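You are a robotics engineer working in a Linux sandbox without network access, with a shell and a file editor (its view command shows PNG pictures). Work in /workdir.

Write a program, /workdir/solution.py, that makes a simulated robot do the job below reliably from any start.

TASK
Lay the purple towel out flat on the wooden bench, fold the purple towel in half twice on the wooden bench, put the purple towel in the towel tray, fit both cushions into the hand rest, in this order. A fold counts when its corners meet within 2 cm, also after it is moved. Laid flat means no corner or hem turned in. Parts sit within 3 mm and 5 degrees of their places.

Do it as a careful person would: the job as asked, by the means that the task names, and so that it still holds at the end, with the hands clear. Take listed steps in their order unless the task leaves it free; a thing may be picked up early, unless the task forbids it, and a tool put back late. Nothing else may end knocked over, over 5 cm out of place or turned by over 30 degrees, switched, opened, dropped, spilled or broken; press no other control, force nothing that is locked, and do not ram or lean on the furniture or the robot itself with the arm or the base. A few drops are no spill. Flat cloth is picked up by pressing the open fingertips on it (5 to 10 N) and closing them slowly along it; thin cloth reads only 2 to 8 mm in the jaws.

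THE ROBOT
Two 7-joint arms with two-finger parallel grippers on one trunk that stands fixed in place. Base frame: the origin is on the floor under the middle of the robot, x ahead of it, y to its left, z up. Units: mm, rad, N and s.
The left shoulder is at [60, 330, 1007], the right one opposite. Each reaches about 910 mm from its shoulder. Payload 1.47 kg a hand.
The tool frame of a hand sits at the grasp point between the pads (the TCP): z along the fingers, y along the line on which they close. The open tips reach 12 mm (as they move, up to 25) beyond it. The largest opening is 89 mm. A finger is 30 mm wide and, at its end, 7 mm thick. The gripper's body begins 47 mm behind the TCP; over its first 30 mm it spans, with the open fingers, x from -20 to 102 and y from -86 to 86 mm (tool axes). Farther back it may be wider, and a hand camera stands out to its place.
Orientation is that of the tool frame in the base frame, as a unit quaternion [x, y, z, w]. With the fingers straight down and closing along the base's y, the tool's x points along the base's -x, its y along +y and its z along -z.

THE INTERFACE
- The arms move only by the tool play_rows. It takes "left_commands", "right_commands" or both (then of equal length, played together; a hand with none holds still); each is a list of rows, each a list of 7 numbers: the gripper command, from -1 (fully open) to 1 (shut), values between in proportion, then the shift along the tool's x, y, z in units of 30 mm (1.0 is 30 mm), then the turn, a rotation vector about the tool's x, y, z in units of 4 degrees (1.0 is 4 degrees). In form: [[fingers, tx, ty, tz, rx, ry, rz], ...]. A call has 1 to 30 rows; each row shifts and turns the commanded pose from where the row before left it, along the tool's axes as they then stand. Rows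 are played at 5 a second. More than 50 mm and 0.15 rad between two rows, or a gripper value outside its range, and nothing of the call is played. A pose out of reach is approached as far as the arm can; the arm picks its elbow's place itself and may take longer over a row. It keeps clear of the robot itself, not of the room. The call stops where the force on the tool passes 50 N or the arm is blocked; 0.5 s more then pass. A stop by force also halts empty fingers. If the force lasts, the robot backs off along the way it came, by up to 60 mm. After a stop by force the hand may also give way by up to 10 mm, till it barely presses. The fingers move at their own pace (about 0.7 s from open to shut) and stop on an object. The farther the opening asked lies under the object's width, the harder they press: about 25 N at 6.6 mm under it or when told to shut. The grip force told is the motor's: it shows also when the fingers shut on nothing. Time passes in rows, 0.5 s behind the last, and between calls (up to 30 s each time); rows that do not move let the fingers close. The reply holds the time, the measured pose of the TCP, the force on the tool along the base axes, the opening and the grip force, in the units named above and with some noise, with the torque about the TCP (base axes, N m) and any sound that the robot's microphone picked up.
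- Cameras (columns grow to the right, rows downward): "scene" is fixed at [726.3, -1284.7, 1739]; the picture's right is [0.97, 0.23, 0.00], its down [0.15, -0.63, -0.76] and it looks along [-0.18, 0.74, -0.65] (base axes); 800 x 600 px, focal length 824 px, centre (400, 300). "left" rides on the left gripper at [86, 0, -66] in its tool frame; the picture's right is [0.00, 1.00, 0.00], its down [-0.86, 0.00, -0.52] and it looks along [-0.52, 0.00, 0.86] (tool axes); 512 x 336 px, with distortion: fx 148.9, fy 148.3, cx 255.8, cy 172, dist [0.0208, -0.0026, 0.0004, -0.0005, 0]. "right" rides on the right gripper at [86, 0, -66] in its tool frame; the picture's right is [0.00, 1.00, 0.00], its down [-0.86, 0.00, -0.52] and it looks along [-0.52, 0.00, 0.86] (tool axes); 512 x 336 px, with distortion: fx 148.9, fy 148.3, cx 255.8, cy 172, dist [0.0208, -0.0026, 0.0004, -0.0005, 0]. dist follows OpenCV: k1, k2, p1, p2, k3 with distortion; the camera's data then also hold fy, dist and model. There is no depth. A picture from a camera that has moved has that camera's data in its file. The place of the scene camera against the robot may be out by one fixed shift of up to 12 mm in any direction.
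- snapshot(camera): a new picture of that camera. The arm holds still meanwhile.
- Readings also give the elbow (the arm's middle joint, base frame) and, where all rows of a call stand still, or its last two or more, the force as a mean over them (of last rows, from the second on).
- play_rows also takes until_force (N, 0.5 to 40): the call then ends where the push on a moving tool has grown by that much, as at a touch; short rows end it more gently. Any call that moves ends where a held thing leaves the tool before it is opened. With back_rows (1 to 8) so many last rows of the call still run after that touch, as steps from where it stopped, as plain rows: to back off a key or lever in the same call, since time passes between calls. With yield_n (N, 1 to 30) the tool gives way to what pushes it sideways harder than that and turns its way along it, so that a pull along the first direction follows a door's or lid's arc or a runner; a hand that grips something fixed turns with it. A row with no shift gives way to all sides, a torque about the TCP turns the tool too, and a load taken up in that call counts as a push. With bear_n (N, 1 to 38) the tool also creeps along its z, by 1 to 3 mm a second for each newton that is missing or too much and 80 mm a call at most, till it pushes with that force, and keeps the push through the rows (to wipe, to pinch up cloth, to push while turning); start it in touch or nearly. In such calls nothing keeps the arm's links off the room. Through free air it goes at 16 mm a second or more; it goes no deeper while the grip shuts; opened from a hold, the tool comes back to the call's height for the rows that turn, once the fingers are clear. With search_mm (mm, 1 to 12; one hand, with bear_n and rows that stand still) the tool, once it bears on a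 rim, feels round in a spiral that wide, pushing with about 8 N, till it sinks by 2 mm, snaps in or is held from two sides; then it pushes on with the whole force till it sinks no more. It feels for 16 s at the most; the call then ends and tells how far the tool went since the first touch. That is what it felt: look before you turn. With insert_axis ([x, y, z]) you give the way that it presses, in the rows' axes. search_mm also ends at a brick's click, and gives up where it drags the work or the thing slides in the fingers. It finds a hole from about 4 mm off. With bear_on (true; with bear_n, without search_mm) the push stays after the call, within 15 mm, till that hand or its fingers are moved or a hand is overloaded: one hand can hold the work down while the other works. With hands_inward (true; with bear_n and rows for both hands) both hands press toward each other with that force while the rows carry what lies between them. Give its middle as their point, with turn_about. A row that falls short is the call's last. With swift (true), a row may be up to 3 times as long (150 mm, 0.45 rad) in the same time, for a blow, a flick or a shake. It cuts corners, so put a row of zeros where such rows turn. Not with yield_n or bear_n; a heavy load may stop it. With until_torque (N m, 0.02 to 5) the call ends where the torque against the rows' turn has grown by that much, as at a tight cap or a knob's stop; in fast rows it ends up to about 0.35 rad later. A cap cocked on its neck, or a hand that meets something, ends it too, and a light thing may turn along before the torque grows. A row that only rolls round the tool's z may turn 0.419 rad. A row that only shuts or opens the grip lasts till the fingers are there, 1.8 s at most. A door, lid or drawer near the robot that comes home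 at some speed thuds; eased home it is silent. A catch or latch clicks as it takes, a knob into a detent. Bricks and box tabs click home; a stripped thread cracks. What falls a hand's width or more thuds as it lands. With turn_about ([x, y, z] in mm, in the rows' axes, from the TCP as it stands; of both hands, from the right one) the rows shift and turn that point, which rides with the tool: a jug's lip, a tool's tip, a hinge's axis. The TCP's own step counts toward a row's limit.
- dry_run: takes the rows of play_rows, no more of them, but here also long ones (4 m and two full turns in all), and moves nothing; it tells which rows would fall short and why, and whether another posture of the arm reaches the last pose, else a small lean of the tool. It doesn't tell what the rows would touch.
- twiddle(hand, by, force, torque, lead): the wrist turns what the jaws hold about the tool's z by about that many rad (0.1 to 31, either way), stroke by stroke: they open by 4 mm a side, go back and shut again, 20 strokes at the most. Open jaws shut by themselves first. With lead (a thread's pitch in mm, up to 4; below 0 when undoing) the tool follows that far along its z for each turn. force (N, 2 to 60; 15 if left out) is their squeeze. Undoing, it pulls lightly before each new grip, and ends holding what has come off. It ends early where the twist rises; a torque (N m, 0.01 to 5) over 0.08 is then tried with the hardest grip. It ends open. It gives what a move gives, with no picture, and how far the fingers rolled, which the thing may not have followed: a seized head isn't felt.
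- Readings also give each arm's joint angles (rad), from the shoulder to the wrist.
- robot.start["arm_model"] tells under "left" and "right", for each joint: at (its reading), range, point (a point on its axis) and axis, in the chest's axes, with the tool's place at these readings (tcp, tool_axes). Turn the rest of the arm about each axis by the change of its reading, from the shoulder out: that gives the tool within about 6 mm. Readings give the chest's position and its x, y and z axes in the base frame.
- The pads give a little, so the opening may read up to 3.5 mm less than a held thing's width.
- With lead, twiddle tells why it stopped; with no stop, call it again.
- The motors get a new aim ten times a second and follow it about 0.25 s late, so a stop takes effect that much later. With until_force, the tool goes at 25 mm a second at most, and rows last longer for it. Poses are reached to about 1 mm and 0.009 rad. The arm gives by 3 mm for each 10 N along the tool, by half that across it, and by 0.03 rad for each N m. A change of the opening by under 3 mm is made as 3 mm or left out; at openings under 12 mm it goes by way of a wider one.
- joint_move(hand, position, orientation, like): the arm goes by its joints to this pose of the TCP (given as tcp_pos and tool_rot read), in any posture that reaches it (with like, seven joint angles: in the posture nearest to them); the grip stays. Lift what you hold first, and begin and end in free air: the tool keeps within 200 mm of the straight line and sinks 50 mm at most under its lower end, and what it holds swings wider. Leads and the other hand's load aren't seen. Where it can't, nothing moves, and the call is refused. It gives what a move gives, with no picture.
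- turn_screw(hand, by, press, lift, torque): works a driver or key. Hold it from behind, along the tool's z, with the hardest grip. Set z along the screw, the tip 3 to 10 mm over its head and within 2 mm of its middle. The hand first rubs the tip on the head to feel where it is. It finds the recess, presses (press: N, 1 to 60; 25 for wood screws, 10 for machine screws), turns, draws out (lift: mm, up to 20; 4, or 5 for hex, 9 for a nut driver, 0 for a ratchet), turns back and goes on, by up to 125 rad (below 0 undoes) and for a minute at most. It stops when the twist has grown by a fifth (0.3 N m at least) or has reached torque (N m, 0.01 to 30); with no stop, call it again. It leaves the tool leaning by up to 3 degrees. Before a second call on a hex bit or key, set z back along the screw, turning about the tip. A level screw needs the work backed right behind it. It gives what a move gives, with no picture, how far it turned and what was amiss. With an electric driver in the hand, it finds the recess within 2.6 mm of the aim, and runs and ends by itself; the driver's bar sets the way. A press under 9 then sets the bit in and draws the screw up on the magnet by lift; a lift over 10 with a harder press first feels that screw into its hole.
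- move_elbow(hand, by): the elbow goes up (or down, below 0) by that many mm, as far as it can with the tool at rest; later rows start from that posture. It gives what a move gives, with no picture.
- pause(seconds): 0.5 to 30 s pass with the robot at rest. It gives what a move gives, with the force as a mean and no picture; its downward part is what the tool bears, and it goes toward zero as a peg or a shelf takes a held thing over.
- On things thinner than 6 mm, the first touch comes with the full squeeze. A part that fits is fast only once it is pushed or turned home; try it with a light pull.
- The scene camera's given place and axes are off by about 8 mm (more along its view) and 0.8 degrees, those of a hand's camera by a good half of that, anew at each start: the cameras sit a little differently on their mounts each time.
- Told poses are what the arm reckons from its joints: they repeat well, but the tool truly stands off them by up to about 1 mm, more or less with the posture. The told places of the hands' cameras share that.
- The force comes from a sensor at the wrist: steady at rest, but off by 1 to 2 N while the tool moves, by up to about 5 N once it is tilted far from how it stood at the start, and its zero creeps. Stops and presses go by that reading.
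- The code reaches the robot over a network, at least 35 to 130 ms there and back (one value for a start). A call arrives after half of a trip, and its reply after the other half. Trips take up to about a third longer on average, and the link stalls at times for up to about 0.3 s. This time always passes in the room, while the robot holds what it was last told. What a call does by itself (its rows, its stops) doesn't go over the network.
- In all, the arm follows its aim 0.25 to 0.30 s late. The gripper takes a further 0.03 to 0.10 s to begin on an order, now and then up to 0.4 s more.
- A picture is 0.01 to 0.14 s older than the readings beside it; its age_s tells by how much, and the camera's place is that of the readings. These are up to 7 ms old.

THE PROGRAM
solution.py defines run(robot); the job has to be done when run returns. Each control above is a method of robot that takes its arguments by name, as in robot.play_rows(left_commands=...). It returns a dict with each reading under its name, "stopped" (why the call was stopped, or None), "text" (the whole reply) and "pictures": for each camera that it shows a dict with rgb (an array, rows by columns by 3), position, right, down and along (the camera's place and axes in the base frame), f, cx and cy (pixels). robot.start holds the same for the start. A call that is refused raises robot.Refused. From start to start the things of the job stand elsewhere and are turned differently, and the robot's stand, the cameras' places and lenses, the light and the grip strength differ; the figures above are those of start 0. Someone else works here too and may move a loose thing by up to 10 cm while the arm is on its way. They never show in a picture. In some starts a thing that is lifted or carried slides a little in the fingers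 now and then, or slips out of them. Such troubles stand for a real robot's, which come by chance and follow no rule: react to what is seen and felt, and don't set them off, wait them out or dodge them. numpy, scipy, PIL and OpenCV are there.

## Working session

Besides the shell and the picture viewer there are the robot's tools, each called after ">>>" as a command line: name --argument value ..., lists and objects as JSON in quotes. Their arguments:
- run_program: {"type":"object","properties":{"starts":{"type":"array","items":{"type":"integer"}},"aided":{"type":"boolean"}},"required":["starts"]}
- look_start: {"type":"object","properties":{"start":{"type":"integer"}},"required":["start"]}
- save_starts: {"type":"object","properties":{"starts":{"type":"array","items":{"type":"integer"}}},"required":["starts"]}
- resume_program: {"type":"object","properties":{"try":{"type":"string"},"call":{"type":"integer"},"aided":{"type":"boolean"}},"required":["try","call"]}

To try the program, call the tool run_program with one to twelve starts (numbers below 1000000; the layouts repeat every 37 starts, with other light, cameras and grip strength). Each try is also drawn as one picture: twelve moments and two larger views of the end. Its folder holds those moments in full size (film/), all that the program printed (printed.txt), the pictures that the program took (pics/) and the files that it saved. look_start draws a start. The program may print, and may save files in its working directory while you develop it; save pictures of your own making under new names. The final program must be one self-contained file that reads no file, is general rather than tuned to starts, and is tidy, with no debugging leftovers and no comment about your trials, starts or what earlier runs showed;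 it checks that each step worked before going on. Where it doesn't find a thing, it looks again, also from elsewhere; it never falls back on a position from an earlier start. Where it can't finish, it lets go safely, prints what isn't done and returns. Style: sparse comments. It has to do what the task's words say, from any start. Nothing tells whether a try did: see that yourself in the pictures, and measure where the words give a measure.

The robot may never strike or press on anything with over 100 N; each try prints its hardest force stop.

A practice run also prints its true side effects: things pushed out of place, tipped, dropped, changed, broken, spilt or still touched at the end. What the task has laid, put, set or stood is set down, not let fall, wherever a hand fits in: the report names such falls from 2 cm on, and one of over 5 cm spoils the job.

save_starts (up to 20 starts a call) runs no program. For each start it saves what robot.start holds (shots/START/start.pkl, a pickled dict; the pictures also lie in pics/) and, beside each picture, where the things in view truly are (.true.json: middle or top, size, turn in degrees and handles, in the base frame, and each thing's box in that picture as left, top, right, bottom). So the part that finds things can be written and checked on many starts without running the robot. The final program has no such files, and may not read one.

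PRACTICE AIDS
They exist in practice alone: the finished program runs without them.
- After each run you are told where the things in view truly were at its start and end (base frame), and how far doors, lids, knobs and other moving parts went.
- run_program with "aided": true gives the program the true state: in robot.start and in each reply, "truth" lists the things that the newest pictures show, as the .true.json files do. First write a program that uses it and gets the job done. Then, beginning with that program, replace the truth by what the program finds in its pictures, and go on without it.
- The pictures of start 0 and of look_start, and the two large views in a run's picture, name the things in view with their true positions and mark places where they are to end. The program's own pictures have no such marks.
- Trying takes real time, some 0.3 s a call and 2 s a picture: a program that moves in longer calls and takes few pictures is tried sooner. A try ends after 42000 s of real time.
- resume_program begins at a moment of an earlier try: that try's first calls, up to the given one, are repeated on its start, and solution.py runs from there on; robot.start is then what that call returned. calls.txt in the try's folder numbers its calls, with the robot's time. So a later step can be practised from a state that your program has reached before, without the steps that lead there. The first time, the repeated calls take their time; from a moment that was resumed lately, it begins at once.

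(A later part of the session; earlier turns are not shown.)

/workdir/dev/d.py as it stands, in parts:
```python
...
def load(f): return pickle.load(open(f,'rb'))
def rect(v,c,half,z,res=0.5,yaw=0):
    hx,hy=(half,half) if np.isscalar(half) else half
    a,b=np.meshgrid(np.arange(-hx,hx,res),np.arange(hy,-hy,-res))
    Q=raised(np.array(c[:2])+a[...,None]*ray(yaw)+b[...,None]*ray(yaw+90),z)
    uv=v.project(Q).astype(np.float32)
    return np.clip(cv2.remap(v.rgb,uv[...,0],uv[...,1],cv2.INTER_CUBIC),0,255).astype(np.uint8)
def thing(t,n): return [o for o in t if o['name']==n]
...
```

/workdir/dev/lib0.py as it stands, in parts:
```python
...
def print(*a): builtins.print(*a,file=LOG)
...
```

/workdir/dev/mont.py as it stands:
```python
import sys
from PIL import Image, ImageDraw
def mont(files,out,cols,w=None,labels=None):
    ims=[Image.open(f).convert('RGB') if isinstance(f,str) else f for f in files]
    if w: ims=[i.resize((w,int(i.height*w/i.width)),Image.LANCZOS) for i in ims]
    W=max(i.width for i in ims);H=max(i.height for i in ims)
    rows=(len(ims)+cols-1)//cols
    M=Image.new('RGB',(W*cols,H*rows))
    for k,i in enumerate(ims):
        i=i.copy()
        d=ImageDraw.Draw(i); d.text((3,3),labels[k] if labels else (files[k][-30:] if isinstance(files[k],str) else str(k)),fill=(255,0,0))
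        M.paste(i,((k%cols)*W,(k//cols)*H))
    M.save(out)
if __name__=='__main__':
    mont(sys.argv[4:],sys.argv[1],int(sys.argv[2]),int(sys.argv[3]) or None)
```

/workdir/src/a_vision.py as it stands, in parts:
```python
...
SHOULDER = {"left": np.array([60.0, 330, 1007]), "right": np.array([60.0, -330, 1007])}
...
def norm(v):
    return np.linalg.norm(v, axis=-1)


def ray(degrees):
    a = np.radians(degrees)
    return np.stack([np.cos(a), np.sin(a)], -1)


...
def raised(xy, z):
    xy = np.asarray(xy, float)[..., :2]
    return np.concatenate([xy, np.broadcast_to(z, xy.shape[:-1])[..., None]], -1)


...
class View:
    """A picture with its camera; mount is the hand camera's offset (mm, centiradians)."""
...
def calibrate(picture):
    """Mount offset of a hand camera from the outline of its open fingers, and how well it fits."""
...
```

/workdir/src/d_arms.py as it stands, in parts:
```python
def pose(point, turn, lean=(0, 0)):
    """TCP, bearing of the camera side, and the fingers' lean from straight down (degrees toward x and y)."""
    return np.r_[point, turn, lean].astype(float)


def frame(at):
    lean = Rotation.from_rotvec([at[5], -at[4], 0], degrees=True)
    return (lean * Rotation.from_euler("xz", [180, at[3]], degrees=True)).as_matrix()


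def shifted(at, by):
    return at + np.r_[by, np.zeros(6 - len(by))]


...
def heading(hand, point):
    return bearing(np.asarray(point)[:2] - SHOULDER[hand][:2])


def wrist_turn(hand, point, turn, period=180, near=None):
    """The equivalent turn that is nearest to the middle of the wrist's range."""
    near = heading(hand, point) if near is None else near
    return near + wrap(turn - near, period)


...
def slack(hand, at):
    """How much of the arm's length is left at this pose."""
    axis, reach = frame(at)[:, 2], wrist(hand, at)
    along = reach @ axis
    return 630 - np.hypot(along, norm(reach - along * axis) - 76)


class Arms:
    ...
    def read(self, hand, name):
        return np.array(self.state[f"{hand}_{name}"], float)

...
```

```bash
cd /workdir && cat src/h_fold.py dev/hooks.py dev/e6.py dev/build.py dev/sm.py dev/views.py dev/d.py dev/decide.py
```

```text
class Folder(Cloth):
    """Folds the towel twice and lays it in its tray."""

    def fold(self, grips, depth, inset, layers, short, aside=0):
        """Carries each corner in an arc to its mate; grips gives corner, mate and the lifted hem's way for each hand."""
        cell, bites = self.cell, {}
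        for hand, (corner, mate, hem) in grips.items():
            bite = bites[hand] = Bite(corner + hem * inset, unit(mate - corner), depth, 2 * (layers - 1))
            bite.turn = wrist_turn(hand, bite.spot, bite.turn, near=bearing(-hem) if len(grips) == 2 else None)
        if not self.pinch(bites, 5 + 2 * layers, 8 + 4 * layers):
            return self.let_go({hand: bite.still for hand, bite in bites.items()}, depth + 14)

        def arc(goals, angles):
            return {hand: [cell.over(bite.spot + (goals[hand] - bite.spot) * (1 - np.cos(a)) / 2,
                                     0.4 * norm(goals[hand] - bite.spot) * np.sin(a) + layers * (3 + 10.5 * a / np.pi),
                                     bite.turn) for a in np.radians(angles)] for hand, bite in bites.items()}

        goals = {hand: mate + hem * inset - bites[hand].still * (depth + short) for hand, (_, mate, hem) in grips.items()}
        cell.move(arc(goals, [22, 45, 68, 90]), 30)
        note("mid")  # dev
        for hand, (_, mate, hem) in grips.items():
            goals[hand] += corner_in(cell.picture(hand), cell.top + 4 * layers, mate, [bites[hand].still, -hem]) - mate
            keep("mid%d%s" % (layers, hand), (DEV["pic"], DEV["truth"], cell.mount[hand], mate, hem))  # dev
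            note("mate", hand, mate, goals[hand] + bites[hand].still * (depth + short) - hem * inset)  # dev
        if len(goals) == 2:
            middle, along = (goals["left"] + goals["right"]) / 2, unit(goals["left"] - goals["right"])
            span = norm(bites["left"].spot - bites["right"].spot) + 2
            goals = {hand: middle + along * (side * span / 2 - aside) for hand, side in SIDE.items()}
        cell.move(arc(goals, [112, 135, 158, 180]), 30)
        note("down")  # dev
        self.let_go({hand: -bite.still for hand, bite in bites.items()}, depth + 14)

    def fold_forward(self, corners):
        """Far hem to near hem; a little to the right, because the next fold pushes the inner layer out."""
        near_left, near_right, far_right, far_left = corners
        hem = unit(far_right - far_left)
        self.fold({"left": (far_left, near_left, hem), "right": (far_right, near_right, -hem)}, 36, 18, 1, 4, P.get("aside", 7))
        self.middle = (corners.mean(0) + corners[:2].mean(0)) / 2

    def fold_across(self, corners):
        near_left, near_right, _, far_left = corners
        self.fold({"left": (near_left, near_right, unit(far_left - near_left))}, 46, 30, 2, 5)
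        self.middle = (corners.mean(0) + corners[1:3].mean(0)) / 2

    def carry(self, corners, tray):
        """Takes the folded towel by its closed end and lays it along the tray, free end first."""
        cell, middle, depth = self.cell, corners.mean(0), P.get("depth", 56)
        spine = corners[[0, 3]].mean(0)
        bite = Bite(spine, unit(middle - spine), depth, 5)
        back = ray(wrap(tray.turn, 180) + 180)
        swing = wrap(bearing(back) - bearing(bite.still))
        bite.turn += wrist_turns({"right": [(bite.spot, bite.turn), (tray.middle, bite.turn + swing)]})["right"]
        self.middle = middle
        if not self.pinch({"right": bite}, P.get("force", 10), 34) or cell.width("right") < 7:
            return self.let_go({"right": bite.still}, depth + 14)
        length = 2 * norm(middle - spine) - depth
        cell.move({"right": [cell.over(bite.spot + bite.still * length * k, length * z + 15, bite.turn, bite.still * lean)
                             for k, z, lean in ((0.15, 0.4, 12), (0.55, 0.9, 25), (0.65, 1.35, 25))]}, 30)
        note("hang")  # dev
        shot("scene", "hang")  # dev
        goal = tray.middle - back * norm(middle - bite.spot)
        way = [cell.over(goal + back * length * k, length * z + 26, bite.turn + swing, back * lean)
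               for k, z, lean in ((0.9, 1.28, 25), (0.85, 0.9, 25), (0.3, 0.35, 15), (0, 0, 5))]
        cell.move({"right": way[:1]}, 30)
        note("above")  # dev
        shot("scene", "above")  # dev
        if self.holds(["right"]):
            cell.move({"right": way[1:]}, 20)
            self.middle = tray.middle
        note("in")  # dev
        self.let_go({"right": back}, depth + 14)

    def stow(self, find_tray):
        """Looks, then takes the next step that the towel's shape allows; a spoilt fold is opened again."""
        folds = 0
        for _ in range(P.get("ops", 16)):
            towel = self.look(2 ** folds)
            if folds == 2 and towel.middle[1] < self.cell.place[1] - 280:
                return True
            corners = towel.shaped(205, 145, (14, 12), 12) if folds == 2 else None
            if corners is not None:
                self.carry(corners, find_tray())
                continue
            corners = towel.shaped(LONG + 4, 140, (16, 11), 11) if folds else None
            if corners is not None:
                self.fold_across(corners)
                folds = 2
                continue
            if folds:
                folds, self.held_at = 0, []
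                continue
            corners = towel.shaped(LONG - 1, SHORT - 2, (10, 11), 6.5)
            if corners is None:
                self.open_up(towel)
            else:
                self.fold_forward(corners)
                folds = 1
        return False
import pickle, time, builtins, traceback
LOG = open('log.txt', 'a', buffering=1)
np.set_printoptions(precision=1, suppress=True, linewidth=220, legacy='1.25')
DEV = {'cell': None, 'n': 0, 'calls': 0, 't0': time.time()}
def log(*a): builtins.print(*a, file=LOG)
def thing(name):
    return [o for o in DEV.get('truth') or [] if o['name'] == name]
def tw():
    t = thing('purple towel')
    return 'T %s open %.2f top %d' % (np.array(t[0]['own_corners']).astype(int).tolist(), t[0]['lies_open'], t[0]['top_z']) if t else ''
def note(tag, *a):
    c = DEV['cell']
    if a:
        log('*', tag, *a); return
    log('[%d] %s t=%.1f wall=%d' % (DEV['calls'], tag, c.state.get('time_s', 0), time.time() - DEV['t0']),
        *['%s %s sw%d F%s w%.1f g%.0f' % (h[0], c.at(h), c.swivel(h), c.read(h, 'contact_force'), c.width(h), c.read(h, 'gripper_force')) for h in HANDS if c.at(h)[2] < 950 or c.jaws[h] < 20])
    if tw(): log('      ', tw())
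def keep(name, obj):
    pickle.dump(obj, open(name + '.pkl', 'wb'))
def note_towel(t):
    DEV['n'] += 1
    keep('v%02d' % DEV['n'], (DEV['pic'], DEV.get('truth'), DEV['mount']))
    log('[%d] look v%02d area %.2f' % (DEV['calls'], DEV['n'], t.area / 112000), [(tp.point.astype(int).tolist(), round(float(tp.grade), 2)) for tp in t.tips])
    if tw(): log('      ', tw())
class Spy:
    def __init__(s, robot):
        s._r = robot; s.start = robot.start; s.Refused = robot.Refused
        DEV['truth'] = robot.start.get('truth')
    def __getattr__(s, name):
        f = getattr(s._r, name)
        def call(**k):
            r = f(**k); DEV['calls'] += 1
            if r.get('truth'): DEV['truth'] = r['truth']
            if name == 'snapshot':
                DEV['pic'] = r['pictures'][k['camera']]
                DEV['mount'] = DEV['cell'].mount.get(k['camera']) if DEV['cell'] else None
            else:
                extra = [l[:200] for l in r['text'].split('\n') if l and not l.startswith(('time_s', 'left_', 'right_', 'chest', 'left joints', 'right joints', 'hardest press', 'stops so far'))]
                extra = [e if 'as much as was asked' not in e else 'touch' for e in extra]
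                extra = [e for e in extra if name != 'move_elbow' or 'out of reach' not in e]
                if extra: log('   TXT[%d]' % DEV['calls'], extra)
            return r
        return call
_init = Cell.__init__
def _cell_init(self, robot):
    DEV['cell'] = self
    global calibrate
    resumed = not ('pictures' in robot.start and 'left' in (robot.start['pictures'] or {}) and robot.start.get('time_s', 1) == 0)
    if resumed:
        import glob, os
        st = os.path.basename(os.getcwd())
        log('cwd', os.getcwd())
        robot.start['pictures'] = {h: h for h in HANDS}
        mounts = MOUNTS(robot)
        calibrate = lambda h: (mounts[h], 1.0)
    _init(self, Spy(robot))
    if resumed:
        self.jaws = {h: (self.width(h) if self.width(h) > 12 else 0) for h in HANDS}
        self.jaws = {h: (OPEN if w > 86 else w) for h, w in self.jaws.items()}
    log('mount', self.mount)
    keep('mount', self.mount)
Cell.__init__ = _cell_init
def shot(cam, name):
    r = DEV['cell'].robot.snapshot(camera=cam)
    keep(name, (r['pictures'][cam], DEV.get('truth'), DEV['cell'].mount.get(cam)))

def MOUNTS(robot):
    import glob
    bench = [o for o in robot.start['truth'] if 'tray' in o['name'] and 'centre' in o]
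    return RESUME_MOUNT(robot)
def corners(): return np.array(thing('purple towel')[0]['own_corners'])
import os
START=int(os.getcwd().split('start')[-1].split('_')[0])
P={}
class TT: pass
def true_tray():
    T=DEV['tray']; t=TT(); t.middle=np.array(T['centre'][:2],float); t.turn=T['yaw']+90; return t
def run(robot):
    P.update({0:dict(shut=0.5,low=14),30:dict(shut=0.5,low=8),9:dict(low=14),4:dict(low=8)}.get(START,{}),ops=9)
    cell = Cell(robot)
    DEV['tray']=thing('towel tray')[0]
    cell.place[1]=np.clip(thing('wooden bench')[0]['top'][1]*0.5+100,0,130)
    log('place',cell.place,P)
    cloth = Folder(cell)
    try:
        log('STOWED',cloth.stow(true_tray))
    except Exception:
        log(traceback.format_exc())
    note('end')
import sys,glob,re
# usage: build.py [devfile ...]   (none: final)
src=''.join(open(f).read() for f in sorted(glob.glob('/workdir/src/[a-z]_*.py')))
if len(sys.argv)>1:
    src+='\n\n'+open('/workdir/dev/hooks.py').read()
    for f in sys.argv[1:]:
        if f!='-': src+='\n\n'+open(f).read()
else:
    src=''.join(l for l in src.splitlines(True) if not l.rstrip().endswith('# dev'))
compile(src,'solution.py','exec')
open('/workdir/solution.py','w').write(src)
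print(len(src.splitlines()),'lines')
# compact summary of logs: sm.py run [all]
import sys,re,glob,numpy as np
for d in sorted(glob.glob('/workdir/runs/%s_start*'%sys.argv[1]),key=lambda s:int(re.findall(r'start(\d+)',s)[0])):
    if len(sys.argv)>2 and d.split('start')[1] not in sys.argv[2:]: continue
    print('==',d[14:]); out=''; L=open(d+'/log.txt').read().split('\n')
    for i,l in enumerate(L):
        T=L[i+1] if i+1<len(L) and L[i+1].startswith('       T') else ''
        if ' look v' in l:
            print(out) if out else 0
            out=re.search(r'\[\d+\] look (v\d+) area ([\d.]+)',l).group(0).replace('look ','').replace('area ','')
            if T:
                C=np.array(eval(re.search(r'\[\[.*\]\]',T).group(0))); D=np.linalg.norm(C[:,None,:2]-C[:,:2],axis=-1); op=float(re.search(r'open ([\d.]+)',T).group(1))
                if D.max()<60: out+=' spread %.0f rel %s z%s'%(D.max(),(C-C[C[:,2].argmin()])[:,:2].tolist(),(C[:,2]-740).tolist())
                elif np.sort(D.ravel())[7]<40: out+=' pairs %s %s'%((C[0]-C[3]).tolist(),(C[1]-C[2]).tolist())
                elif op>0.9: out+=' open %.2f z%s'%(op,(C[:,2]-740).tolist())
        elif l.startswith('* sides') and 'inf' not in l and float(l.split()[-2])<16: out+=' '+re.sub(r'\.\d| +(?= )','',l[8:l.index(']')+1])+l[l.index(']')+1:]
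        elif l.startswith('* drag'): out+=' drag'+l[7].upper()+('' if l.endswith('True') else '^')
        elif l.startswith('* spread'): out+=' spread'+('F' if l.endswith('True') else '')
        elif ' shut t=' in l or ' hang t=' in l or ' above t=' in l: out+=' '+l.split()[1][:2]+'('+','.join('%s/%s'%m for m in re.findall(r'w([\d.]+) g(\d+)',l) if float(m[0])<80)+')'
        elif 'TXT' in l and "['touch']" not in l: out+=' !'+l.strip()[3:110]
        elif l.startswith(('* swivel','* refused')): out+=' '+l[2:18]
        elif l.startswith(('STOWED','Traceback','  File','place','<run','R ')) or 'Error' in l: out+='\n'+l[:200]+'\n'
        elif ' end t=' in l: out+=' '+' '.join(l.split()[:4])
    print(out)
exec(open('/workdir/dev/d.py').read())
# usage: views.py cols width rundir...
ims=[];labs=[]
for d in sys.argv[3:]:
    for f in (sorted(glob.glob(d+'/v[0-9][0-9].pkl')) if not d.endswith('.pkl') else [d]):
        p,t,m=load(f); v=View(p,m); tw=towel_in(v,745)
        if tw is None: continue
        im=draw(tw,t); c=Image.new('RGB',(520,460)); c.paste(im,((520-im.width)//2,(460-im.height)//2))
        ims.append(c); labs.append(f[5:-4]+' %s'%tw.middle.astype(int))
mont(ims,'/workdir/view/a.png',int(sys.argv[1]),int(sys.argv[2]),labs)
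import sys,glob,pickle,os,json
sys.path.insert(0,'/workdir/dev')
for f in sorted(glob.glob('/workdir/src/[a-y]_*.py')): exec(compile(open(f).read(),f,'exec'))
P={}
def note(*a): pass
from PIL import Image
from mont import mont
np.set_printoptions(precision=2, suppress=True, linewidth=200)
def load(f): return pickle.load(open(f,'rb'))
def rect(v,c,half,z,res=0.5,yaw=0):
    hx,hy=(half,half) if np.isscalar(half) else half
    a,b=np.meshgrid(np.arange(-hx,hx,res),np.arange(hy,-hy,-res))
    Q=raised(np.array(c[:2])+a[...,None]*ray(yaw)+b[...,None]*ray(yaw+90),z)
    uv=v.project(Q).astype(np.float32)
    return np.clip(cv2.remap(v.rgb,uv[...,0],uv[...,1],cv2.INTER_CUBIC),0,255).astype(np.uint8)
def thing(t,n): return [o for o in t if o['name']==n]
def draw(t,truth=None,size=None,extra=()):
    pl=t.plan; im=np.clip(pl.rgb,0,255).astype(np.uint8)
    k=1.0
    im=np.ascontiguousarray(im[::-1,::-1]); H,W=im.shape[:2]
    def px(p): q=(np.array(p[:2])-pl.low)/pl.cell; return int(round(W-1-q[1])),int(round(H-1-q[0]))
    for p in t.line[::2]:
        x,y=px(p); im[np.clip(y,0,H-1),np.clip(x,0,W-1)]=(255,0,0)
    for tp in t.tips:
        cv2.circle(im,px(tp.point),3,(0,255,0),1)
        if tp.sure>0.2: cv2.line(im,px(tp.point),px(tp.point+tp.hems[tp.long]*60*tp.sure),(0,160,0),3)
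        cv2.putText(im,'%.2f %d'%(tp.grade,tp.angle),tuple(np.add(px(tp.point+tp.out*18),(-25,0)).tolist()),0,0.4,(0,0,0),1,cv2.LINE_AA)
        cv2.putText(im,'%d %d'%tuple(tp.runs),tuple(np.add(px(tp.point+tp.out*18),(-25,12)).tolist()),0,0.35,(0,0,120),1,cv2.LINE_AA)
    if truth:
        for o in thing(truth,'purple towel'):
            for i,c in enumerate(o['own_corners']):
                cv2.drawMarker(im,px(c),(0,0,255),cv2.MARKER_CROSS,7); cv2.putText(im,str(i),px(c),0,0.4,(0,255,255),1)
    for p in extra: cv2.circle(im,px(p),7,(255,255,0),2)
    return Image.fromarray(im)
exec(open('/workdir/dev/d.py').read())
np.set_printoptions(precision=0, suppress=True, linewidth=200, legacy='1.25')
class Stop(Exception): pass
def note(tag,*a):
    if a and tag!='sides': print('    ',tag,*[str(x).replace('array','') for x in a])
cell=Cell.__new__(Cell); cell.top=740.; cell.place=np.array([540.,50])
ims=[];labs=[]
for d in sys.argv[1:]:
  for f in (sorted(glob.glob(d+'/v[0-9][0-9].pkl')) if not d.endswith('.pkl') else [d]):
    p,t,m=load(f); tw=towel_in(View(p,m),745)
    c=Cloth(cell)
    def pinch(b,*a): raise Stop
    c.pinch=pinch
    print(f[5:-4],end='')
    tips=[]
    if tw.shaped(399,278,(10,11),6.5) is not None: print('    FLAT')
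    else:
        tips=c.best_edge(tw) or [c.best_tip(tw)]
        try: c.spread(tw,tips) if len(tips)==2 else c.drag(tw,tips[0])
        except Stop: pass
    im=draw(tw,t,extra=[x.point for x in tips]); k=Image.new('RGB',(520,460)); k.paste(im,((520-im.width)//2,(460-im.height)//2)); ims.append(k); labs.append(f[5:-4])
mont(ims,'/workdir/view/a.png',7,270,labs)
```

```bash
cd /workdir && ls runs/007_start0 && cat > /tmp/v1.py <<'EOF'
exec(open('/workdir/dev/d.py').read())
ims=[];labs=[]
for n in ['over','scene','c0','cr','h0','h1']:
    p,t,r=load(f'runs/007_start0/{n}.pkl')
    ims.append(Image.fromarray(p['rgb'])); labs.append(n)
    print(n,p['position'],p['along'])
for o in t: print(o)
mont(ims,'/workdir/view/a.png',3,640,labs)
EOF
python3 /tmp/v1.py; cat dev/e3.py | head -70; cat shots/0/pics/*scene*.true.json | head -120
```

```text
c0.pkl
c1.pkl
calls.txt
cr.pkl
film
film.png
h0.pkl
h1.pkl
log.txt
over.pkl
overl.pkl
pics
printed.txt
scene.pkl
solution.py
start.pkl
over [ 540.7 -418.7 1120. ] [-0.27  0.05 -0.96]
scene [  726.3 -1284.7  1739. ] [-0.18  0.74 -0.65]
c0 [ 709.2 -434.   930. ] [-0.19  0.04 -0.98]
cr [ 682.3 -557.1  969.7] [-0.09 -0.51 -0.86]
h0 [ 847.6 -400.9 1040.1] [-0.01  0.   -1.  ]
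h1 [ 844.3 -401.4  944.4] [ 0. -0. -1.]
{'name': 'purple towel', 'centre': [491.0, 141.0, 762.0], 'corners': [[407.0, 194.0, 743.0], [479.0, 48.0, 759.0], [607.0, 109.0, 743.0], [512.0, 242.0, 760.0]], 'top_z': 807.0, 'own_corners': [[407.0, 194.0, 743.0], [494.0, 86.0, 743.0], [607.0, 109.0, 743.0], [438.0, 219.0, 755.0]], 'lies_open': 0.26}
{'name': 'wooden bench', 'top': [730.0, -145.0, 740.0], 'size': [1350.0, 800.0], 'yaw': 90.0}
{'name': 'mani tray', 'top': [500.0, -501.0, 744.0], 'size': [208.0, 258.0], 'yaw': -94.0}
{'name': 'hand rest', 'centre': [845.0, -401.0, 769.0], 'size': [188.0, 84.0, 58.0], 'yaw': -79.0, 'tilt': 0, 'foot_top_z': [740.0, 798.0]}
{'name': 'cushion', 'centre': [708.0, -434.0, 756.0], 'size': [81.0, 53.0, 33.0], 'yaw': -70.0, 'tilt': 0, 'foot_top_z': [740.0, 773.0]}
{'name': 'cushion', 'centre': [711.0, -568.0, 756.0], 'size': [81.0, 53.0, 33.0], 'yaw': -34.0, 'tilt': 0, 'foot_top_z': [740.0, 773.0]}
{'name': 'towel tray', 'centre': [500.0, -501.0, 751.0], 'size': [220.0, 270.0, 22.0], 'yaw': -94.0, 'tilt': 0, 'foot_top_z': [740.0, 762.0]}
import os
START=int(os.getcwd().split('start')[-1])
def arc(cell,a,b,peak,z0,z1,turn,n=8):
    return [cell.over(a+(b-a)*(1-np.cos(t))/2, z0+peak*np.sin(t)+(z1-z0)*t/np.pi, turn) for t in np.linspace(0,np.pi,n+1)[1:]]
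def fold1(cell, cloth, C, depth=36, side_in=18):
    NL,NR,FR,FL=C
    bites={};ways={};ds={}
    for h,far,near,other,onear in (('left',FL,NL,FR,NR),('right',FR,NR,FL,NL)):
        e=unit(other-far); d=ds[h]=unit(near-far)
        b=bites[h]=Bite(far+e*side_in,d,depth); b.turn=wrist_turn(h,b.spot,b.turn,near=90 if h=='left' else -90)
        goal=near-d*(depth+4)+e*(side_in+(norm(near-onear)-norm(far-other))/2)
        ways[h]=arc(cell,b.spot,goal,80,4,14,b.turn)
    cloth.pinch(bites)
    cell.move({h:ways[h][:4] for h in HANDS},30); note('mid'); shot('left','midl'); shot('right','midr')
    cell.move({h:ways[h][4:] for h in HANDS},30); note('down')
    cloth.let_go({h:-ds[h] for h in HANDS})
def quad(cloth,H):
    cloth.middle=np.array(thing('purple towel')[0]['centre'][:2])
    t=cloth.look(H)
    return np.array([t.line[np.argmax(t.line@ray(a))] for a in (135,-135,-45,45)])
def fold2(cell, cloth, depth, side_in, lean, f):
    NL,NR,FR,FL=C=quad(cloth,300)
    log('strip',C.ravel())
    e=unit(FL-NL); d=unit(NR-NL)
    b=Bite(NL+e*side_in,d,depth,lean); b.turn=wrist_turn('left',b.spot,b.turn)
    cloth.pinch({'left':b},f)
    way=arc(cell,b.spot,NR+e*side_in-d*(depth+6),120,6,27,b.turn)
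    cell.move({'left':way[:4]},30); note('mid2'); shot('left','mid2'); shot('scene','mid2s')
    cell.move({'left':way[4:]},30); note('down2'); shot('left','down2')
    cloth.let_go({'left':-d},depth+14)
def carry(cell, cloth, mode, depth, lean, f):
    NL,NR,FR,FL=C=quad(cloth,260); shot('scene','ends')
    log('packet',C.ravel())
    d=unit(NL-NR); e=unit(FR-NR); mid=C.mean(0)
    if mode=='corner': edge=NR; inw=unit(d+e)
    else: edge=NR+e*mode; inw=d
    T=thing('towel tray')[0]; tc=np.array(T['centre'][:2])
    swing=wrap(T['yaw']+90+180-bearing(d),180)
    swing=swing if swing>0 else swing+180
    b=Bite(edge,inw,depth,lean); b.turn+=wrist_turns({'right':[(b.spot,b.turn),(tc,b.turn+swing)]})['right']
    cloth.pinch({'right':b},f)
    R=Rotation.from_euler('z',swing,degrees=True).as_matrix()[:2,:2]
    goal=tc+R@(b.spot-mid); back=unit(R@(mid-b.spot)); L=2*norm(mid-b.spot)+depth/2
    cell.move({'right':[cell.over(b.spot+(mid-b.spot)*0.8,L*0.75,b.turn),cell.over(mid,L+55,b.turn)]},30); note('hang'); shot('scene','hang'); shot('right','hangr')
    cell.move({'right':[cell.over(goal+back*(L-10),L+55,b.turn+swing)]},30); note('above'); shot('scene','above')
    cell.move({'right':[cell.over(goal+back*(L-25),L-5,b.turn+swing),cell.over(goal+back*25,55,b.turn+swing),cell.over(goal,30,b.turn+swing)]},25); note('in')
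    cloth.let_go({'right':R@inw},depth+14)
    cell.look('right',tc,260); shot('right','final'); shot('scene','finals')
def run(robot):
    cell = Cell(robot)
    cloth = Cloth(cell)
    try:
        C=cloth.flatten(); log('FLAT', C.ravel())
        fold1(cell,cloth,C)
        fold2(cell,cloth,*{0:(42,20,2,9),3:(42,45,2,9),4:(50,20,0,9),30:(42,68,2,9)}[START])
        carry(cell,cloth,*{0:('corner',60,5,10),3:(60,56,5,10),4:(25,56,5,10),30:(60,66,5,14)}[START])
    except Exception:
        log(traceback.format_exc())
    note('end')
{"time_s": 0.0, "things": [{"name": "purple towel", "centre": [491.0, 141.0, 762.0], "corners": [[407.0, 194.0, 743.0], [479.0, 48.0, 759.0], [607.0, 109.0, 743.0], [512.0, 242.0, 760.0]], "top_z": 807.0, "own_corners": [[407.0, 194.0, 743.0], [494.0, 86.0, 743.0], [607.0, 109.0, 743.0], [438.0, 219.0, 755.0]], "lies_open": 0.26, "box": [407, 161, 494, 234]}, {"name": "wooden bench", "top": [730.0, -145.0, 740.0], "size": [1350.0, 800.0], "yaw": 90.0}, {"name": "mani tray", "top": [500.0, -501.0, 744.0], "size": [208.0, 258.0], "yaw": -94.0}, {"name": "hand rest", "centre": [845.0, -401.0, 769.0], "size": [188.0, 84.0, 58.0], "yaw": -79.0, "tilt": 0, "foot_top_z": [740.0, 798.0], "box": [567, 359, 641, 473]}, {"name": "cushion", "centre": [708.0, -434.0, 756.0], "size": [81.0, 53.0, 33.0], "yaw": -70.0, "tilt": 0, "foot_top_z": [740.0, 773.0], "box": [489, 397, 534, 450]}, {"name": "cushion", "centre": [711.0, -568.0, 756.0], "size": [81.0, 53.0, 33.0], "yaw": -34.0, "tilt": 0, "foot_top_z": [740.0, 773.0], "box": [469, 464, 535, 527]}, {"name": "towel tray", "centre": [500.0, -501.0, 751.0], "size": [220.0, 270.0, 22.0], "yaw": -94.0, "tilt": 0, "foot_top_z": [740.0, 762.0], "box": [263, 364, 470, 512]}]}
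```

View /workdir/view/a.png

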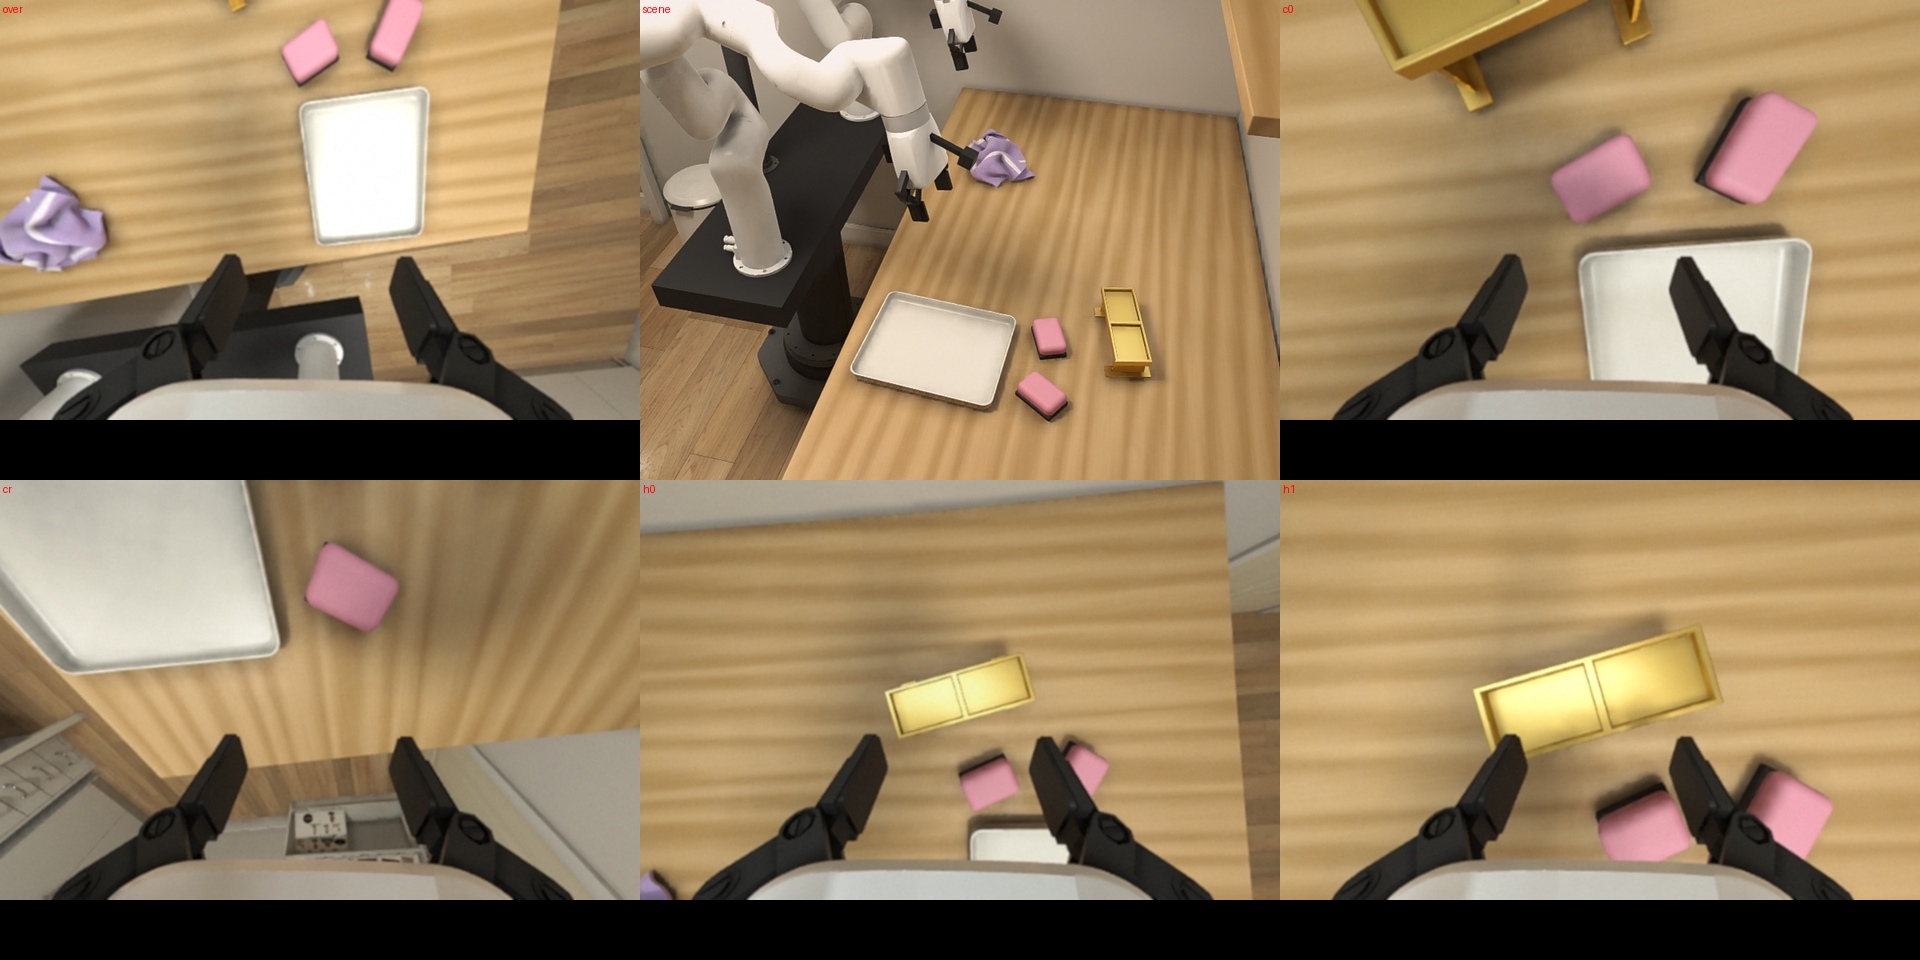

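```bash
cd /workdir && cat > /tmp/v2.py <<'EOF'
exec(open('/workdir/dev/d.py').read())
def lean_needed(xy,z,turn):
    for th in range(0,61,1):
        at=pose(raised(xy,z),turn,ray(turn)*th); at=shifted(at,-frame(at)[:,2]*20)
        if slack('right',at)>-8: return th
    return 99
for s in range(37):
    T=json.load(open(glob.glob(f'shots/{s}/pics/*scene*.true.json')[0]))['things']
    R=thing(T,'hand rest'); C=thing(T,'cushion'); Y=thing(T,'towel tray')
    if not R: print(s,'no rest',len(C)); continue
    R=R[0]; c=np.array(R['centre'][:2]); out='%2d rest %s %4d |'%(s,c.astype(int),R['yaw'])
    for k in (-1,1):
        p=c+k*46*ray(R['yaw']); h=heading('right',p)
        out+=' r%d'%norm(p-SHOULDER['right'][:2])+' s%2d l%2d'%tuple(lean_needed(p,835,wrist_turn('right',p,R['yaw']+e)) for e in (0,90))
    out+=' |'
    for o in C:
        p=np.array(o['centre'][:2])
        out+=' r%d'%norm(p-SHOULDER['right'][:2])+' s%2d l%2d'%tuple(lean_needed(p,790,wrist_turn('right',p,o['yaw']+e)) for e in (0,90))
    # gaps
    def poly(o,sz=None):
        sz=np.array(sz or o['size'][:2])/2; return np.array([np.array(o['centre'][:2])+a*sz[0]*ray(o['yaw'])+b*sz[1]*ray(o['yaw']+90) for a,b in ((1,1),(-1,1),(-1,-1),(1,-1))],np.float32)
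    def gap(a,b): return min(min(-cv2.pointPolygonTest(a,tuple(map(float,p)),True) for p in b),min(-cv2.pointPolygonTest(b,tuple(map(float,p)),True) for p in a))
    out+=' | '+str([[int(gap(poly(o),poly(q))) for q in C+[R]+Y if q is not o] for o in C])
    print(out)
EOF
python3 /tmp/v2.py
```

```text
 0 rest [ 845 -401]  -79 | r776 s99 l16 r802 s99 l23 | r656 s 0 l 0 r693 s 0 l 0 | [[42, 66, 27], [42, 91, 31]]
 1 rest [ 736 -410]  -88 | r675 s 0 l 0 r689 s 0 l 0 | r578 s 0 l 0 r622 s 0 l 0 | [[49, 32, 18], [49, 27, 31]]
 2 rest [ 789 -379]  -10 | r684 s 0 l 0 r776 s15 l99 | r600 s 0 l 0 r573 s 0 l 0 | [[19, 30], [19, 29]]
 3 rest [ 698 -374]  -96 | r642 s 0 l 0 r639 s 0 l 0 | r537 s 0 l 0 r544 s 0 l 0 | [[61, 30, 22], [61, 30, 24]]
 4 rest [ 750 -472] -101 | r705 s 0 l 0 r706 s 0 l 0 | r603 s 0 l 0 r637 s 0 l 0 | [[26, 25, 19], [26, 21, 16]]
 5 rest [ 722 -516]   95 | r705 s 0 l 0 r672 s 0 l 0 | r564 s 0 l 0 r580 s 0 l 0 | [[32, 19, 41], [32, 31, 23]]
 6 rest [ 846 -408]   37 | r756 s16 l16 r824 s39 l51 | r633 s 0 l 0 r659 s 0 l 0 | [[63, 34, 21], [63, 49, 23]]
 7 rest [ 794 -465] -100 | r747 s99 l 9 r748 s99 l 9 | r588 s 0 l 0 r611 s 0 l 0 | [[34, 97, 29], [34, 59, 46]]
 8 rest [ 756 -482]   88 | r722 s16 l 4 r705 s 0 l 0 | r592 s 0 l 0 r618 s 0 l 0 | [[49, 30, 20], [49, 31, 30]]
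 9 rest [ 835 -424] -178 | r826 s28 l99 r735 s 6 l99 | r643 s 0 l 0 r685 s 0 l 0 | [[34, 26, 33], [34, 72, 31]]
10 rest [ 757 -530] -100 | r721 s99 l 4 r731 s99 l 6 | r603 s 0 l 0 r641 s 0 l 0 | [[47, 41, 23], [47, 16, 25]]
11 rest [ 744 -446] -132 | r719 s 5 l 4 r670 s 0 l 0 | r538 s 0 l 0 r579 s 0 l 0 | [[42, 45, 18], [42, 25, 35]]
12 rest [ 728 -335]  -54 | r641 s 0 l 0 r696 s 0 l 0 | r535 s 0 l 0 r568 s 0 l 0 | [[84, 18, 24], [84, 108, 50]]
13 rest [ 787 -459]  -45 | r701 s 0 l 0 r776 s19 l32 | r572 s 0 l 0 r600 s 0 l 0 | [[46, 38, 26], [46, 34, 38]]
14 rest [ 704 -359]   92 | r649 s 0 l 0 r642 s 0 l 0 | r538 s 0 l 0 r553 s 0 l 0 | [[75, 33, 31], [75, 38, 26]]
15 rest [ 746 -396]  129 | r722 s 5 l 5 r657 s 0 l 0 | r534 s 0 l 0 r630 s 0 l 0 | [[85, 53, 27], [85, 140, 67]]
16 rest [ 733 -640]   99 | r767 s24 l17 r716 s 4 l 3 | r564 s 0 l 0 r608 s 0 l 0 | [[46, 67, 34], [46, 34, 42]]
17 rest [ 740 -446] -137 | r718 s 4 l 4 r662 s 0 l 0 | r544 s 0 l 0 r578 s 0 l 0 | [[39, 22, 17], [39, 35, 25]]
18 rest [ 847 -435]   49 | r769 s31 l16 r820 s99 l34 | r625 s 0 l 0 r655 s 0 l 0 | [[24, 50], [24, 47]]
19 rest [ 785 -274]  102 | r734 s99 l 6 r722 s99 l 4 | r618 s 0 l 0 r631 s 0 l 0 | [[56, 37, 68], [56, 61, 60]]
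20 rest [ 791 -572]  -56 | r734 s 8 l10 r806 s29 l48 | r592 s 0 l 0 r634 s 0 l 0 | [[18, 42, 20], [18, 24, 36]]
21 rest [ 743 -492] -164 | r742 s 9 l18 r662 s 0 l 0 | r562 s 0 l 0 r569 s 0 l 0 | [[84, 85, 62], [84, 20, 23]]
22 rest [ 695 -340]  -90 | r636 s 0 l 0 r637 s 0 l 0 | r531 s 0 l 0 r533 s 0 l 0 | [[20, 36], [20, 23]]
23 rest [ 721 -521]  -95 | r680 s 0 l 0 r698 s 0 l 0 | r530 s 0 l 0 r579 s 0 l 0 | [[47, 81, 23], [47, 35, 62]]
24 rest [ 794 -458]  -71 | r723 s 9 l 4 r768 s28 l16 | r591 s 0 l 0 r638 s 0 l 0 | [[43, 45, 18], [43, 47, 47]]
25 rest [ 780 -383]   72 | r712 s 7 l 2 r734 s24 l 6 | r604 s 0 l 0 r622 s 0 l 0 | [[69, 36, 40], [69, 55, 17]]
26 rest [ 769 -447]  -94 | r715 s99 l 2 r724 s99 l 4 | r586 s 0 l 0 r651 s 0 l 0 | [[109, 58, 28], [109, 36, 42]]
27 rest [ 700 -430]  -88 | r640 s 0 l 0 r658 s 0 l 0 | r555 s 0 l 0 r599 s 0 l 0 | [[82, 18, 31], [82, 45, 22]]
28 rest [ 742 -401] -107 | r695 s 0 l 0 r678 s 0 l 0 | r548 s 0 l 0 r602 s 0 l 0 | [[53, 59, 46], [53, 84, 53]]
29 rest [ 793 -509]   49 | r734 s16 l 7 r776 s36 l18 | r596 s 0 l 0 r662 s 0 l 0 | [[120, 67, 40], [120, 56, 21]]
30 rest [ 704 -290]   78 | r634 s 0 l 0 r659 s 0 l 0 | r535 s 0 l 0 r536 s 0 l 0 | [[100, 47, 22], [100, 30, 28]]
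31 rest [ 737 -399]   79 | r677 s 0 l 0 r686 s 0 l 0 | r547 s 0 l 0 r612 s 0 l 0 | [[106, 50, 44], [106, 68, 57]]
32 rest [ 736 -522]   -9 | r657 s 0 l 0 r748 s 9 l99 | r545 s 0 l 0 r572 s 0 l 0 | [[80, 55, 24], [80, 21, 24]]
33 rest [ 838 -376]   74 | r770 s99 l14 r790 s99 l19 | r667 s 0 l 0 r661 s 0 l 0 | [[29, 61, 52], [29, 28, 45]]
34 rest [ 838 -241]   43 | r746 s11 l14 r820 s33 l99 | r626 s 0 l 0 r659 s 0 l 0 | [[84, 37, 26], [84, 74, 60]]
35 rest [ 739 -498] -163 | r739 s 8 l15 r660 s 0 l 0 | r546 s 0 l 0 r549 s 0 l 0 | [[34, 80, 44], [34, 21, 23]]
36 rest [ 746 -357]  -89 | r685 s 0 l 0 r690 s 0 l 0 | r540 s 0 l 0 r606 s 0 l 0 | [[134, 60, 53], [134, 76, 63]]
```

```bash
cd /workdir && cat > /tmp/v3.py <<'EOF'
exec(open('/workdir/dev/d.py').read())
ims=[];labs=[]
for s in (0,4,9,18,25,34):
    m=calibrate(load(f'runs/007_start{s}/start.pkl')[0] if False else load(f'shots/{s}/start.pkl')['pictures']['right'])[0]
    for n,name,z,half in (('h1','hand rest',798,(120,70)),('h0','hand rest',798,(120,70)),('c0','hand rest',798,(120,70)),('c0','cushion',769,(120,70))):
        p,t,r=load(f'runs/007_start{s}/{n}.pkl'); v=View(p,m)
        os_=thing(t,name)
        if not os_: ims.append(Image.new('RGB',(480,280))); labs.append(''); continue
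        o=min(os_,key=lambda o:norm(np.array(o['centre'][:2])-v.place[:2]))
        ims.append(Image.fromarray(rect(v,o['centre'],half,z,0.5,o['yaw']))); labs.append(f'{s} {n} {(v.place-raised(o["centre"],z)).astype(int)}')
mont(ims,'/workdir/view/a.png',4,480,labs)
EOF
python3 /tmp/v3.py
```

```text
(no output)
```

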